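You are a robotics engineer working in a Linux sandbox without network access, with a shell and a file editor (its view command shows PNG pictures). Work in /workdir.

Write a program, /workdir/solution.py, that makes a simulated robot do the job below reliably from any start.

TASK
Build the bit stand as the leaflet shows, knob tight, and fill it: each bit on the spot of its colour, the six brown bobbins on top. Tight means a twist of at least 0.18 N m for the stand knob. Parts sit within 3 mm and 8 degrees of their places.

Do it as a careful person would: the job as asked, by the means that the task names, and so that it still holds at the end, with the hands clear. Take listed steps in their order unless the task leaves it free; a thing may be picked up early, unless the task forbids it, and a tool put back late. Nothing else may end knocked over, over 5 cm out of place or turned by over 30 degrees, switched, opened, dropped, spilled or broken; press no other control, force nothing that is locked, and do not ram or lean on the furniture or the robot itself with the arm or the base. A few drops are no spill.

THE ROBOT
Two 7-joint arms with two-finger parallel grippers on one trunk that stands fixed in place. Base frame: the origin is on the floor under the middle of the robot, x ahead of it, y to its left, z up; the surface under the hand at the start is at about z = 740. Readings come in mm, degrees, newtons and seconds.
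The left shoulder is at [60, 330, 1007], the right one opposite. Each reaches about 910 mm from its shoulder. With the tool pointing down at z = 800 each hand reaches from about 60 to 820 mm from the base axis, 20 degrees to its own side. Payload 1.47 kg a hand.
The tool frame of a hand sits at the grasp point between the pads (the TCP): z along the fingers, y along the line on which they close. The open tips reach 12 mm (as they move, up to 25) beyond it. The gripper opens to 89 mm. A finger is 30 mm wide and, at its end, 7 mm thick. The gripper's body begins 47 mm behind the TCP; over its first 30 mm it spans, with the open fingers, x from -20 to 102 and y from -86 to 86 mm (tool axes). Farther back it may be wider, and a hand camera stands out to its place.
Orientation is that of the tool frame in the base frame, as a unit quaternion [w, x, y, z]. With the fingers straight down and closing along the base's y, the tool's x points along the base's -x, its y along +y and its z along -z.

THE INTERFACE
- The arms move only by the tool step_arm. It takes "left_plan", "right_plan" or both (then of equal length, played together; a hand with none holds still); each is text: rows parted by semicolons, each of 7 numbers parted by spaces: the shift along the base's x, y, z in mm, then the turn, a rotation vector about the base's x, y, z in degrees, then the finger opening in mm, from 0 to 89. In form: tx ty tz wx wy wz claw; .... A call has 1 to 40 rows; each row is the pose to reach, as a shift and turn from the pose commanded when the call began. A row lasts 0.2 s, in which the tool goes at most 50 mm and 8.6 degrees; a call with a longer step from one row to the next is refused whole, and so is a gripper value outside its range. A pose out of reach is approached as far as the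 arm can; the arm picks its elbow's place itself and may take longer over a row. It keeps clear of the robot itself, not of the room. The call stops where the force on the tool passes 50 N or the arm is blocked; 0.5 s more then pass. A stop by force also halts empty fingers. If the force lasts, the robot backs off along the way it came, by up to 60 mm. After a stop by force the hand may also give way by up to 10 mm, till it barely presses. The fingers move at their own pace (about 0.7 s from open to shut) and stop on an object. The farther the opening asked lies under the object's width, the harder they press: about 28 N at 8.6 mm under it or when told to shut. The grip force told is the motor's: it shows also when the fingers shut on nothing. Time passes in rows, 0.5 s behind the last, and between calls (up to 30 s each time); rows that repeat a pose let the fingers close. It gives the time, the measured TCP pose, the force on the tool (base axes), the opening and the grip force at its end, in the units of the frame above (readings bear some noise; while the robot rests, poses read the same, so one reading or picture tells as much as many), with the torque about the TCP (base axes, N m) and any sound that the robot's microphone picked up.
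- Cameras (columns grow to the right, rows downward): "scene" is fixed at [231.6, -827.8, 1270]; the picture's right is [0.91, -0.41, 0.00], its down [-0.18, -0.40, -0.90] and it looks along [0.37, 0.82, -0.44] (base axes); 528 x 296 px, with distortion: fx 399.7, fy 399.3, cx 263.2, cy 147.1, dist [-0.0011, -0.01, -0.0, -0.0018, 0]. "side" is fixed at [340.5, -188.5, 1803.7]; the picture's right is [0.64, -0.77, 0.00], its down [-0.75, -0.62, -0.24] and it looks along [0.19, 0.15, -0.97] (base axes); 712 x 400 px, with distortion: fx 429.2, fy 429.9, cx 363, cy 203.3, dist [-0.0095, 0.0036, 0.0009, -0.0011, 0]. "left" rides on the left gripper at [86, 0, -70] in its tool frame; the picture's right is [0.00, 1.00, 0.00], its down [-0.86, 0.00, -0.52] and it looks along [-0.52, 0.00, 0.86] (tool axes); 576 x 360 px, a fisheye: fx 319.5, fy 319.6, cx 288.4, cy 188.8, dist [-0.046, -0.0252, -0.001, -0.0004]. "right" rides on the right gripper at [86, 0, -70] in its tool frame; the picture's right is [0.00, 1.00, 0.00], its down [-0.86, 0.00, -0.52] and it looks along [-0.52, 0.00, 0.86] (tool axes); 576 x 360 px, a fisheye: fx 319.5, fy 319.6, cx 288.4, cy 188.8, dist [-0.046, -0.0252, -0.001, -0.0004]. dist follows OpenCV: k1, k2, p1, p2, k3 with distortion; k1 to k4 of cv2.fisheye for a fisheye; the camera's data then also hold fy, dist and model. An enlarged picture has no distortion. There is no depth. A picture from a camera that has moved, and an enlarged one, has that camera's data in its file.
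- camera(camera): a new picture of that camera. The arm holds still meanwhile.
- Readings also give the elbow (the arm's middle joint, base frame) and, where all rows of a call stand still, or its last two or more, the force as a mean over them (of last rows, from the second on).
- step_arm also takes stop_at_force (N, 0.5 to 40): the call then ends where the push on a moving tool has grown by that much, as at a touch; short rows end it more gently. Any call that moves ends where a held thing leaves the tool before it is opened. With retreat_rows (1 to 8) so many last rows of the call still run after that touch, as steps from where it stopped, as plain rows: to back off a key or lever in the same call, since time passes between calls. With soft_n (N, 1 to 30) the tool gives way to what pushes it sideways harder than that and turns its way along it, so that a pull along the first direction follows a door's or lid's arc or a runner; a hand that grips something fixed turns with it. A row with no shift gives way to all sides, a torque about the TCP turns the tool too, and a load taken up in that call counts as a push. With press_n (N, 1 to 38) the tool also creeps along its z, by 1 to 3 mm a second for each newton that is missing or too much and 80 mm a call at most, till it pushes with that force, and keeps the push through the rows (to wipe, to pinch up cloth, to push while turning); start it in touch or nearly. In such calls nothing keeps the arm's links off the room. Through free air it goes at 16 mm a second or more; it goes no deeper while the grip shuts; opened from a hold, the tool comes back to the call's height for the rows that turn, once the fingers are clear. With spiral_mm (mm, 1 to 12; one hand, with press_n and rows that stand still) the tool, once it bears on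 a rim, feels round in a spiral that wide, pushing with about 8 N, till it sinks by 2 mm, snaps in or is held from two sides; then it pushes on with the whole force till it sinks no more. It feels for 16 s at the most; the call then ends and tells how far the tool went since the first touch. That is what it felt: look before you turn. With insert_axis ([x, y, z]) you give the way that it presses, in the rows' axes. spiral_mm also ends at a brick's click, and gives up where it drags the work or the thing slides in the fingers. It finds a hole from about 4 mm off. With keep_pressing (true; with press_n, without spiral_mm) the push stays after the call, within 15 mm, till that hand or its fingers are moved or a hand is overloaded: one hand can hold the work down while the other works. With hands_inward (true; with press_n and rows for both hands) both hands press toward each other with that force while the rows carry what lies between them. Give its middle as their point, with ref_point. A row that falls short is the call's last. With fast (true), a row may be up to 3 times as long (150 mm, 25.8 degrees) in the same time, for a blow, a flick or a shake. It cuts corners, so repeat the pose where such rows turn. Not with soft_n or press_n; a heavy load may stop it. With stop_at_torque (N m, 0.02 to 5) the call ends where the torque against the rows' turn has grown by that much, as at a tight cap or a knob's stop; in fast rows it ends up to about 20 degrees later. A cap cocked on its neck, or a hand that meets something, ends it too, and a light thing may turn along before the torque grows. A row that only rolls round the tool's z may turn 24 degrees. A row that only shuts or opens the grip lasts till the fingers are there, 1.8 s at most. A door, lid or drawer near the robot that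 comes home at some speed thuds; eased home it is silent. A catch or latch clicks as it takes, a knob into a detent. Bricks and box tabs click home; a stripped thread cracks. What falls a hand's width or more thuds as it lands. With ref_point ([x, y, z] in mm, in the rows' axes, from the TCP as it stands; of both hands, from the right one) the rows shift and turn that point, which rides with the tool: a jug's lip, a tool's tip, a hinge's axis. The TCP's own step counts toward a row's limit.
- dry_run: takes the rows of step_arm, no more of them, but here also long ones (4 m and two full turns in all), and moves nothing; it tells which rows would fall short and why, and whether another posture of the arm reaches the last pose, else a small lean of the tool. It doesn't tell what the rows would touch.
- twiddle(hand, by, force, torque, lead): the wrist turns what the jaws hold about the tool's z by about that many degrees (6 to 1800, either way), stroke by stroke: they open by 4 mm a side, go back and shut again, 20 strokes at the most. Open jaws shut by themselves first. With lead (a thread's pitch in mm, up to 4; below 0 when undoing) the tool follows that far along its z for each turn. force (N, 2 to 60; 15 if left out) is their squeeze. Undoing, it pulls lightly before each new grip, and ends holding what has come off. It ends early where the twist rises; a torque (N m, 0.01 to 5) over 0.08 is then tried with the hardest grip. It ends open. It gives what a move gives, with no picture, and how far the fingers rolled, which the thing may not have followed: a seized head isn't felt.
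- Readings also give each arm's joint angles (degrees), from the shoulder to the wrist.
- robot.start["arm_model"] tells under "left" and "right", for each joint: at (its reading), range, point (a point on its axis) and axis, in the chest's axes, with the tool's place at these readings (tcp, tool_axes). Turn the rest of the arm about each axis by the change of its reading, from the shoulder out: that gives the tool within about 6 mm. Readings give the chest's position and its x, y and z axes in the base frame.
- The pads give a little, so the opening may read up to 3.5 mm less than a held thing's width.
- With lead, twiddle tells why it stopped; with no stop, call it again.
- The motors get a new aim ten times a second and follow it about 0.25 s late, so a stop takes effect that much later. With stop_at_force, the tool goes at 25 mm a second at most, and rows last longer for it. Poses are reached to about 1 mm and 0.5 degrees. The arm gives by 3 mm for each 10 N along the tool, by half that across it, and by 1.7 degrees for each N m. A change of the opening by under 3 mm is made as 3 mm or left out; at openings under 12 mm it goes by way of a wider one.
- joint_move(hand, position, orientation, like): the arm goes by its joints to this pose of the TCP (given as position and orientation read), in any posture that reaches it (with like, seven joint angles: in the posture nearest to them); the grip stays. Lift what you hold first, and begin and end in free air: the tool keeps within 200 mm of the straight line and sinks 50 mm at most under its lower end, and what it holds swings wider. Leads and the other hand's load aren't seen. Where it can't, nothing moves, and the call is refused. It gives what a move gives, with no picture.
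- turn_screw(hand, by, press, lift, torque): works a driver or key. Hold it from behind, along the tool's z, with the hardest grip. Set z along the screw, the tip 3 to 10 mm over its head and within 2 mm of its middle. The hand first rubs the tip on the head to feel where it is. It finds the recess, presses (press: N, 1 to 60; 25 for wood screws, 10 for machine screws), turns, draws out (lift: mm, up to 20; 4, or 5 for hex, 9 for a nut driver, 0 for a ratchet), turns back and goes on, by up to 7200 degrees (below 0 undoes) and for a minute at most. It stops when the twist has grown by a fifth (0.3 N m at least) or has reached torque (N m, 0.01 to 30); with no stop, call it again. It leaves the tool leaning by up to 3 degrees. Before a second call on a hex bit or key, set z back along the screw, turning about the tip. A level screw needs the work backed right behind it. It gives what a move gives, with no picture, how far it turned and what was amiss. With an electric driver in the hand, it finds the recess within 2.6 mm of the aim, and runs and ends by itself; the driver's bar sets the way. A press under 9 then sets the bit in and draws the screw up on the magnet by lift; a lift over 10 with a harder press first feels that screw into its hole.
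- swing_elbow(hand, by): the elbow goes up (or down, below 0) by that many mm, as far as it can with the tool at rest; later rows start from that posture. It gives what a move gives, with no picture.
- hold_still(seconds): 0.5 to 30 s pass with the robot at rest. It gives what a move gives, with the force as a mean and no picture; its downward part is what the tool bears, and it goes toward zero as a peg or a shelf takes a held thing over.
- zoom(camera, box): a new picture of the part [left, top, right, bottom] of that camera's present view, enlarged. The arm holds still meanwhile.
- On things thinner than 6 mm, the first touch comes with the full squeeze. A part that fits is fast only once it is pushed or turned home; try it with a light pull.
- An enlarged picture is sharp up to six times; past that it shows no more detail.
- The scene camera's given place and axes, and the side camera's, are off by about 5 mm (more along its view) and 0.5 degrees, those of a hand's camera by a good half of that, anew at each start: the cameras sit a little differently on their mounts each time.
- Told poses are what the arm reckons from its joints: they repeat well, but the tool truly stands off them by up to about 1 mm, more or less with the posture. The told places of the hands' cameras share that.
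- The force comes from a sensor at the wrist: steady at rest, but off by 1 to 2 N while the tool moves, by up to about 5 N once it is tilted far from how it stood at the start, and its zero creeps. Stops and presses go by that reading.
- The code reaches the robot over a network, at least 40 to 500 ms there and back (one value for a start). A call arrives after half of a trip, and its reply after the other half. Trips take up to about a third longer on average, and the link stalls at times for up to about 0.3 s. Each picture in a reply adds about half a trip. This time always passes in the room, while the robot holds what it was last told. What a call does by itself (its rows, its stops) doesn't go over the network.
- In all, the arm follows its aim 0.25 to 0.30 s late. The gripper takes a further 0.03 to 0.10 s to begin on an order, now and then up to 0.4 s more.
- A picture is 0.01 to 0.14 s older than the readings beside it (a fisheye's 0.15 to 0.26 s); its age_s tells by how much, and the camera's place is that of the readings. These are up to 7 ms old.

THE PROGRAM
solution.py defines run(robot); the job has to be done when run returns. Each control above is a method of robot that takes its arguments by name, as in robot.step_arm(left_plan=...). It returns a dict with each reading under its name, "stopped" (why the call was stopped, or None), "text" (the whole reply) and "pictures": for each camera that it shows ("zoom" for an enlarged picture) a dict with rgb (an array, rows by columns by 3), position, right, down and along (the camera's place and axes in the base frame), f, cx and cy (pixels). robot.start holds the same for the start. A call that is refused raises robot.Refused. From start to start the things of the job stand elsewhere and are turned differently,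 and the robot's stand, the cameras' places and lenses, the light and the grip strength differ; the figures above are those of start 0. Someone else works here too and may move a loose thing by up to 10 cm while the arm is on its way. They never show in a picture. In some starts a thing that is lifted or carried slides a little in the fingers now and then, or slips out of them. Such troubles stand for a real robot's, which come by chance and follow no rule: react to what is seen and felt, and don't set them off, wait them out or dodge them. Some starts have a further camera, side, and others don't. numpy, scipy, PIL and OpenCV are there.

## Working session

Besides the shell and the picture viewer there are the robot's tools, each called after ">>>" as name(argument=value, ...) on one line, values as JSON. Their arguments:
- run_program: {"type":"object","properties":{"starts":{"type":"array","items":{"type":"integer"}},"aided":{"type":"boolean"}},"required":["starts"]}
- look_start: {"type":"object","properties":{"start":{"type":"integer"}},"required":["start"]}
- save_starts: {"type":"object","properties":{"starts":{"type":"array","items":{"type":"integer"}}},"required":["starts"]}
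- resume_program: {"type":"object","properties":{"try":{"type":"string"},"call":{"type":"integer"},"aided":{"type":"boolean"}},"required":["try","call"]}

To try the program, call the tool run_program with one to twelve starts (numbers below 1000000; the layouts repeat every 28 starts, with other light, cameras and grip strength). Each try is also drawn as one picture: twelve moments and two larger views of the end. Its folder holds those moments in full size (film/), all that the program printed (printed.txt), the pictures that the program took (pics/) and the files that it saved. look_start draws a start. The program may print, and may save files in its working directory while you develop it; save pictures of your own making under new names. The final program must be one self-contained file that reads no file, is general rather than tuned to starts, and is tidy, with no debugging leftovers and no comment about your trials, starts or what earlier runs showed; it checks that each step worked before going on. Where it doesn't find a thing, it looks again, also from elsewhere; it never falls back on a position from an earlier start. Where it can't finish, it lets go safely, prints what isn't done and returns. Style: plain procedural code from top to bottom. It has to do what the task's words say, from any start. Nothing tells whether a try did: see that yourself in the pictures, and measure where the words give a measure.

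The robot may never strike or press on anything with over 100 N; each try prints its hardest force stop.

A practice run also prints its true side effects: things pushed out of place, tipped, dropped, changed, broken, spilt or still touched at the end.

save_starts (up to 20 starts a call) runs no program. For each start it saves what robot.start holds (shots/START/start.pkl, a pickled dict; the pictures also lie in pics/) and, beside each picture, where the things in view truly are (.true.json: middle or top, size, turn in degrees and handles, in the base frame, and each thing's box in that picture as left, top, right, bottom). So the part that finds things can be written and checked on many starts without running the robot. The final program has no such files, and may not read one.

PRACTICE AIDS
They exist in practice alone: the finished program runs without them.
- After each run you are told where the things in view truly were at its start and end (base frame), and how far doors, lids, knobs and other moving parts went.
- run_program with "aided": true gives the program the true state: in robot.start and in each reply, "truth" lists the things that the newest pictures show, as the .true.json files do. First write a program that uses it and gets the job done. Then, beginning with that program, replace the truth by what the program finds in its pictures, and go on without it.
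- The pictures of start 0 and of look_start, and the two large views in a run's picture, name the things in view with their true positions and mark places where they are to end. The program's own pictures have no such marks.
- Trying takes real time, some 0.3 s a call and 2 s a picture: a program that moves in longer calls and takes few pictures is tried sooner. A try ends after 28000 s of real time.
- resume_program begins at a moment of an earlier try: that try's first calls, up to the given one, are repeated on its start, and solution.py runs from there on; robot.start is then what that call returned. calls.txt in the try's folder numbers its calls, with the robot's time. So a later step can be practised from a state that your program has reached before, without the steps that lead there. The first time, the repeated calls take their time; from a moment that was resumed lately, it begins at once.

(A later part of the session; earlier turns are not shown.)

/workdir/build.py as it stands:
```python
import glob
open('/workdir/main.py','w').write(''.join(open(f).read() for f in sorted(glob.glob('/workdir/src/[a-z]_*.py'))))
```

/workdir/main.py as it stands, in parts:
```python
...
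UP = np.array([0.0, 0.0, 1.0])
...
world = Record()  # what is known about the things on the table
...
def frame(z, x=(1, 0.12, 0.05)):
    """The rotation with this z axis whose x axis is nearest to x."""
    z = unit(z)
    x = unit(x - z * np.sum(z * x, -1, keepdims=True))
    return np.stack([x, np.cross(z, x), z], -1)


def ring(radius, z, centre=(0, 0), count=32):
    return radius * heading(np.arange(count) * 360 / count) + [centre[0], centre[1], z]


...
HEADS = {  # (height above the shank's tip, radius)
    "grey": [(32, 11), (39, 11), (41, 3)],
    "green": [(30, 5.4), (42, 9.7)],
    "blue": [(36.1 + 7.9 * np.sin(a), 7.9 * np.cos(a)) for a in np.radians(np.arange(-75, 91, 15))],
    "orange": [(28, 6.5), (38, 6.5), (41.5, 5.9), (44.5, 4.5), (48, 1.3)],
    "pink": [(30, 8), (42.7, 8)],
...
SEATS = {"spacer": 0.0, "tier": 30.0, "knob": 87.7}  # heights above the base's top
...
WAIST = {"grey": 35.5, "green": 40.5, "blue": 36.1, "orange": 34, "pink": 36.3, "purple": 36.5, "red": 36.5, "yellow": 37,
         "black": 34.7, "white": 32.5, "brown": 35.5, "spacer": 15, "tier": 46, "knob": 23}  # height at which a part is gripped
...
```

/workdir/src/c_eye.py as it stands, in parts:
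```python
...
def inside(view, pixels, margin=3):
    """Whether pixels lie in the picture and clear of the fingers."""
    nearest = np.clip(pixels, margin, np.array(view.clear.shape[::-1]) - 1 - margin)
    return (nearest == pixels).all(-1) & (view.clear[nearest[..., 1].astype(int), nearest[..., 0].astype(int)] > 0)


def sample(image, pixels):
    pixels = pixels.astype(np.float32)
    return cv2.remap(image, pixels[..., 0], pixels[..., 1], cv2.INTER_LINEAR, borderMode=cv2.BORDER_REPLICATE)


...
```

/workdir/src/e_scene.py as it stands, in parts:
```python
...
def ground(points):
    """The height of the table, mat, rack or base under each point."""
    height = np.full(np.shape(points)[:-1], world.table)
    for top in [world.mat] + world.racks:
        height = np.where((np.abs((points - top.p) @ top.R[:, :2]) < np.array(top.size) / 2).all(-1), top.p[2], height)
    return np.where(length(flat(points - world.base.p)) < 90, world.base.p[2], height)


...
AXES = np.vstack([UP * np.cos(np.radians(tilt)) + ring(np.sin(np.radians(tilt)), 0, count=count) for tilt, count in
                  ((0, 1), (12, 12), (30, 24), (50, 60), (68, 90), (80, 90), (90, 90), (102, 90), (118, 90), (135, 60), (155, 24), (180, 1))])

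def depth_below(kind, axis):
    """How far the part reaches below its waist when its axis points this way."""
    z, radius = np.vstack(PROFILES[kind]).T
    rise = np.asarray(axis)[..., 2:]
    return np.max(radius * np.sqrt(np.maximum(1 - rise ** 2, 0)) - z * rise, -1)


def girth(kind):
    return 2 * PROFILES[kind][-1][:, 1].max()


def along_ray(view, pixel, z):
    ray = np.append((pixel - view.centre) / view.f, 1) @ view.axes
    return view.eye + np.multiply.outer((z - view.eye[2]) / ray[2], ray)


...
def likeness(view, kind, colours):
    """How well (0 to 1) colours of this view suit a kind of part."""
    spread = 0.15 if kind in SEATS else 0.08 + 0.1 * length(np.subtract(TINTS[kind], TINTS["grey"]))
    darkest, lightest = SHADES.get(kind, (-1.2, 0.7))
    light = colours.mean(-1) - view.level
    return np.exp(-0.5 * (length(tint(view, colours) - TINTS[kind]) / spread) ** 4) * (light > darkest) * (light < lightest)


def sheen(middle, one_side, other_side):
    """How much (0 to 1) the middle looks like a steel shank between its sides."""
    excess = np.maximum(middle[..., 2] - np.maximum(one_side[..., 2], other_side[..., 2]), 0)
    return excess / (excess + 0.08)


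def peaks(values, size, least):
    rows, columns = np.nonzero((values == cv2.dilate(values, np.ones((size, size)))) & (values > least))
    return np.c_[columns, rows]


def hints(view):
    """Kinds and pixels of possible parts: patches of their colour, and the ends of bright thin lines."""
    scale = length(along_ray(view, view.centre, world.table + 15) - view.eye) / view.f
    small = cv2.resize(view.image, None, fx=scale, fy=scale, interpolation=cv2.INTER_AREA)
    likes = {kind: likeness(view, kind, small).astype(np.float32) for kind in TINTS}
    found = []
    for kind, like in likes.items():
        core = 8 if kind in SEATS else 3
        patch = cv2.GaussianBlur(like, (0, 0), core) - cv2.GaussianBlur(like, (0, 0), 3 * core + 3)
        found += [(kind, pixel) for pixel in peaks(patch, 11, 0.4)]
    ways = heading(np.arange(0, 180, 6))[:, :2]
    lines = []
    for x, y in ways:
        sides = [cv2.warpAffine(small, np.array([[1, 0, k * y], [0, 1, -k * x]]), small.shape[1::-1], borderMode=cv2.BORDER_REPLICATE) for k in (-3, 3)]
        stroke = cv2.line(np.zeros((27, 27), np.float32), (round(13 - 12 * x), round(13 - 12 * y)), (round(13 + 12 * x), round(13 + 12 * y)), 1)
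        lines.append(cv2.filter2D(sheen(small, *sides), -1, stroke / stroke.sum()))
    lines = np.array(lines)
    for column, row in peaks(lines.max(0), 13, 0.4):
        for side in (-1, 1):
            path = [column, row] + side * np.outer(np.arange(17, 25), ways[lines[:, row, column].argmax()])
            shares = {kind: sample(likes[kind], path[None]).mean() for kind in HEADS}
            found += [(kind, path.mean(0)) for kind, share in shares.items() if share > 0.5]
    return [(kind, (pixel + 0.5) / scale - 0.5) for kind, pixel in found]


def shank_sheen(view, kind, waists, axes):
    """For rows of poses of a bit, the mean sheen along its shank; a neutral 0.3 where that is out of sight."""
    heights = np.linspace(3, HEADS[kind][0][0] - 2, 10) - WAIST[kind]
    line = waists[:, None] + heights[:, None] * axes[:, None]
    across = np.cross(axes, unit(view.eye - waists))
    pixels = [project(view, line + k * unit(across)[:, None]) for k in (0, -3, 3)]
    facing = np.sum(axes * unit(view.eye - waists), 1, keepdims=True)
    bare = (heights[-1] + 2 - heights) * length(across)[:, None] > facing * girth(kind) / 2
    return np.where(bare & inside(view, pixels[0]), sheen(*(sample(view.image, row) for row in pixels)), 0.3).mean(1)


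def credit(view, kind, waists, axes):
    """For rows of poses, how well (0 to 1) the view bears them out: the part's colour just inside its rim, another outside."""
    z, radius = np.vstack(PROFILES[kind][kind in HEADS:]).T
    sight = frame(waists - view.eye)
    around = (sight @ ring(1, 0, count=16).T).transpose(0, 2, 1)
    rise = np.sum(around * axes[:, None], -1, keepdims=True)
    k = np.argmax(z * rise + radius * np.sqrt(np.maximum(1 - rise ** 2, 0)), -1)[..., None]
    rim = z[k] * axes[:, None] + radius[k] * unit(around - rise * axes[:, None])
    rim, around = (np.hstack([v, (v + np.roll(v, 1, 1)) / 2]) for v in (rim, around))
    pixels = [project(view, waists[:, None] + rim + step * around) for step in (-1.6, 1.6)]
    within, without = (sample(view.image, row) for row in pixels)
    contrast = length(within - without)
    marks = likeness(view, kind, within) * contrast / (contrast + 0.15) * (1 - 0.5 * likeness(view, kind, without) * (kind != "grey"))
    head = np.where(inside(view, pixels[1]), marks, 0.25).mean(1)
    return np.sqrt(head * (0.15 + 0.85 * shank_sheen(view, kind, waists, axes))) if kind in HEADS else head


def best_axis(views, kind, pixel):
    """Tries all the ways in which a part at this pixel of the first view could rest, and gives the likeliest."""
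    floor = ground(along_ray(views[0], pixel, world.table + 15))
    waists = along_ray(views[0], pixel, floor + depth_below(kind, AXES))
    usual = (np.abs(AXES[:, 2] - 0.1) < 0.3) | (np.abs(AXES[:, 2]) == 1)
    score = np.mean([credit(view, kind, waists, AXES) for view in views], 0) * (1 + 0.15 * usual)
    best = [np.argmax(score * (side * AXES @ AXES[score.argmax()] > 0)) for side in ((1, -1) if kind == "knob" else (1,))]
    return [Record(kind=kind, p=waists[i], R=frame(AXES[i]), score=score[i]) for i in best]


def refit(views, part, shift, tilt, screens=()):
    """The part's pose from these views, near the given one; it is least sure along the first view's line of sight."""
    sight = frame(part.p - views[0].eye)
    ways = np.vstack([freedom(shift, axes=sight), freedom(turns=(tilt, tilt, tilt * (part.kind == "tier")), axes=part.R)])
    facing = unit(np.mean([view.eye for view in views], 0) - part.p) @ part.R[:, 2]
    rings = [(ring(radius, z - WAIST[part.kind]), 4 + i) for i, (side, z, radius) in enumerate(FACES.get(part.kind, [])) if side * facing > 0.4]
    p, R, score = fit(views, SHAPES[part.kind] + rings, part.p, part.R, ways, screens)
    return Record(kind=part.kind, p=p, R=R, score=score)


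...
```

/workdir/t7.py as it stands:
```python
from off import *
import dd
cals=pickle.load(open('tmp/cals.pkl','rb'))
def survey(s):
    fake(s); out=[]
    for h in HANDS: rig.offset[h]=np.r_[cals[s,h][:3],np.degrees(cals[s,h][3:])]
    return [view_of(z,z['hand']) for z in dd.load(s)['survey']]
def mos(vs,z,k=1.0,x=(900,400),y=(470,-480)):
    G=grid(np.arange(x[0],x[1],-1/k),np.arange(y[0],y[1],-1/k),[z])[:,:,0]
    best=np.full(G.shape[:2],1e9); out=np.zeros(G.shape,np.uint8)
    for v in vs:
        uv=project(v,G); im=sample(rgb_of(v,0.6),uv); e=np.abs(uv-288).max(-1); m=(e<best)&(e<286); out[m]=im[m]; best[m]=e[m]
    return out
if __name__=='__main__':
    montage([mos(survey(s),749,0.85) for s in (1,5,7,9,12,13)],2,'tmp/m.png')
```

View /workdir/tmp/m.png

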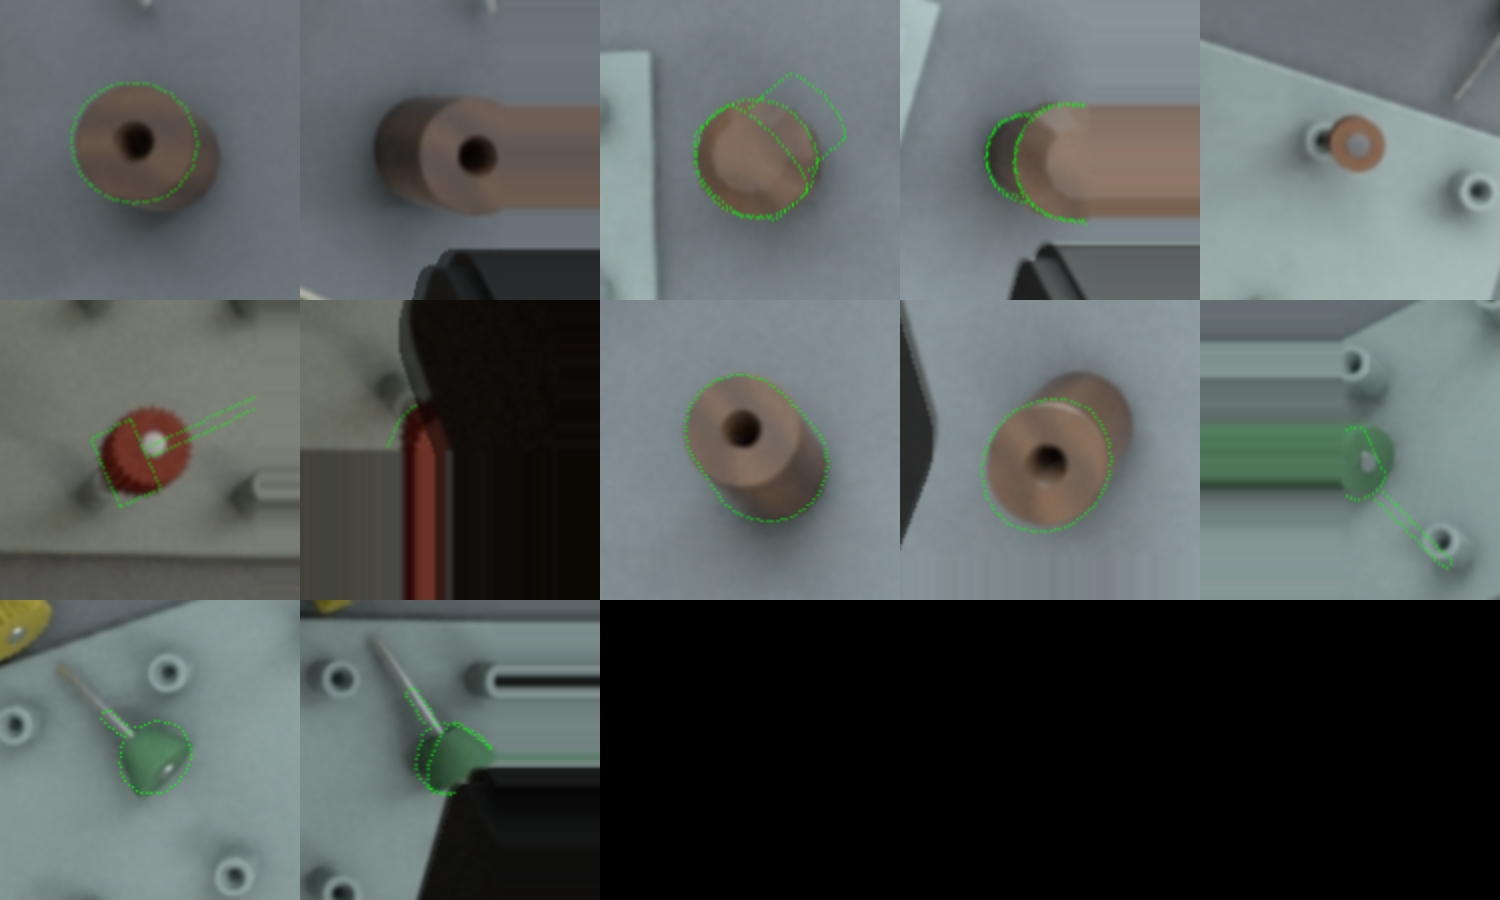

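```bash
cd /workdir; python - <<'E'
s=open('src/e_scene.py').read()
i=s.index('def best_axis'); j=s.index('def refit')
s=s[:i]+'''def best_poses(views, kind, pixel):
    """Tries the ways in which a part near this pixel of the first view could rest; the likeliest one (of a knob: either way round)."""
    floor = ground(along_ray(views[0], pixel, world.table + 15))
    slant = np.abs(AXES[:, 2])
    odds = np.where((slant < (0.22 if kind in SEATS else 0.4)) | (slant == 1), 1, 0.8)
    waists, axes = along_ray(views[0], pixel, floor + depth_below(kind, AXES)), AXES
    for final in (False, True):
        score = np.mean([credit(view, kind, waists, axes) for view in views], 0) * odds
        if not final:
            chosen = np.r_[np.argsort(-score)[:10], 0, -1]
            shifts = np.vstack([0 * UP, ring(0.09 * girth(kind), 0, count=8), ring(0.2 * girth(kind), 0, count=14)])
            waists, axes, odds = (waists[chosen, None] + shifts).reshape(-1, 3), *(np.repeat(v[chosen], len(shifts), 0) for v in (axes, odds))
    best = [np.argmax(score * (side * axes @ axes[score.argmax()] > 0)) for side in ((1, -1) if kind == "knob" else (1,))]
    return [Record(kind=kind, p=waists[i], R=frame(axes[i]), score=score[i]) for i in best]


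'''+s[j:]
s=s.replace("best_axis(","best_poses(")
s=s.replace('''    excess = np.maximum(middle[..., 2] - np.maximum(one_side[..., 2], other_side[..., 2]), 0)
    return excess / (excess + 0.08)
''','''    brighter = np.maximum(middle[..., 2] - np.maximum(one_side[..., 2], other_side[..., 2]), 0)
    unlike = np.sqrt(np.maximum(np.sum((middle - one_side) * (middle - other_side), -1), 0))
    return np.maximum(brighter / (brighter + 0.08), 0.6 * unlike / (unlike + 0.15))
''')
s=s.replace('''    heights = np.linspace(3, HEADS[kind][0][0] - 2, 10) - WAIST[kind]
''','''    heights = np.r_[-8, -4, np.linspace(3, HEADS[kind][0][0] - 2, 10)] - WAIST[kind]
''')
s=s.replace('''    return np.where(bare & inside(view, pixels[0]), sheen(*(sample(view.image, row) for row in pixels)), 0.3).mean(1)
''','''    marks = np.where(bare & inside(view, pixels[0]), sheen(*(sample(view.image, row) for row in pixels)), 0.3)
    return marks[:, 2:].mean(1) * (1 - 0.7 * marks[:, :2].min(1) ** 2)
''')
s=s.replace("marks = likeness(view, kind, within) * contrast","marks = (0.15 + 0.85 * likeness(view, kind, within)) * contrast")
s=s.replace('''        patch = cv2.GaussianBlur(like, (0, 0), core) - cv2.GaussianBlur(like, (0, 0), 3 * core + 3)
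''','''        like = cv2.morphologyEx(like, cv2.MORPH_CLOSE, np.ones((1, 1) if kind == "grey" else (8, 8)))
        patch = cv2.GaussianBlur(like, (0, 0), core) - cv2.GaussianBlur(like, (0, 0), 3 * core + 3)
''').replace("peaks(lines.max(0), 13, 0.4)","peaks(lines.max(0), 13, 0.45)")
s=s.replace("((0, 1), (12, 12), (30, 24), (50, 60), (68, 90), (80, 90), (90, 90), (102, 90), (118, 90), (135, 60), (155, 24), (180, 1))","((0, 1), (15, 12), (35, 24), (55, 45), (76, 72), (90, 72), (110, 72), (130, 45), (155, 18), (180, 1))")
open('src/e_scene.py','w').write(s)
E
python build.py; python t9.py 1 5 7 9 12 13
```

```text
1 8.2s pin 78/3/2 ora 83/3/18 blu 81/2/16 gre 71/4/3 gre 70/3/7 whi 81/3/1 bla 74/1/3 yel 80/5/1 red 75/4/1 pur 80/32/115 spa 64/1/1 bro 82/1/2 bro 74/1/1 bro 80/2/2  26
5 9.6s pin 82/2/3 ora 83/1/1 blu 78/3/31 MISS green [551. 194. 758.] gre 66/3/7 whi 70/5/19 MISS black [564. 202. 755.] yel 72/1/2 red 72/2/1 pur 65/2/1 spa 71/1/1 bro 83/4/0 bro 62/2/4 bro 71/2/2  35
7 7.4s MISS pink [658.  55. 757.] ora 77/3/24 blu 67/1/28 gre 74/3/8 gre 70/2/6 whi 78/3/13 bla 83/3/16 yel 82/2/2 red 72/4/1 pur 71/2/12 spa 70/2/1 bro 82/2/0 bro 73/2/7 bro 70/29/114  37
9 9.1s pin 80/1/1 ora 61/1/2 blu 83/2/5 gre 81/1/3 gre 69/1/1 whi 83/0/3 bla 85/1/2 yel 77/1/1 red 84/1/1 pur 77/1/1 spa 51/1/115 bro 83/2/1 bro 79/4/9 bro 79/3/11  27
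12 8.6s pin 71/2/1 ora 82/2/18 blu 80/2/8 gre 61/2/4 gre 62/1/8 whi 82/1/18 MISS black [702.  83. 755.] yel 79/1/1 red 60/2/21 pur 63/30/114 spa 66/1/1 bro 76/2/17 bro 80/2/1 bro 63/31/114  28
13 8.9s MISS pink [597. 213. 757.] ora 80/3/18 blu 84/2/6 gre 64/3/29 gre 69/1/2 whi 61/3/7 bla 85/1/3 yel 77/5/13 red 83/3/1 pur 81/1/3 spa 63/3/1 bro 73/2/34 bro 80/3/2 bro 73/5/6  29
```

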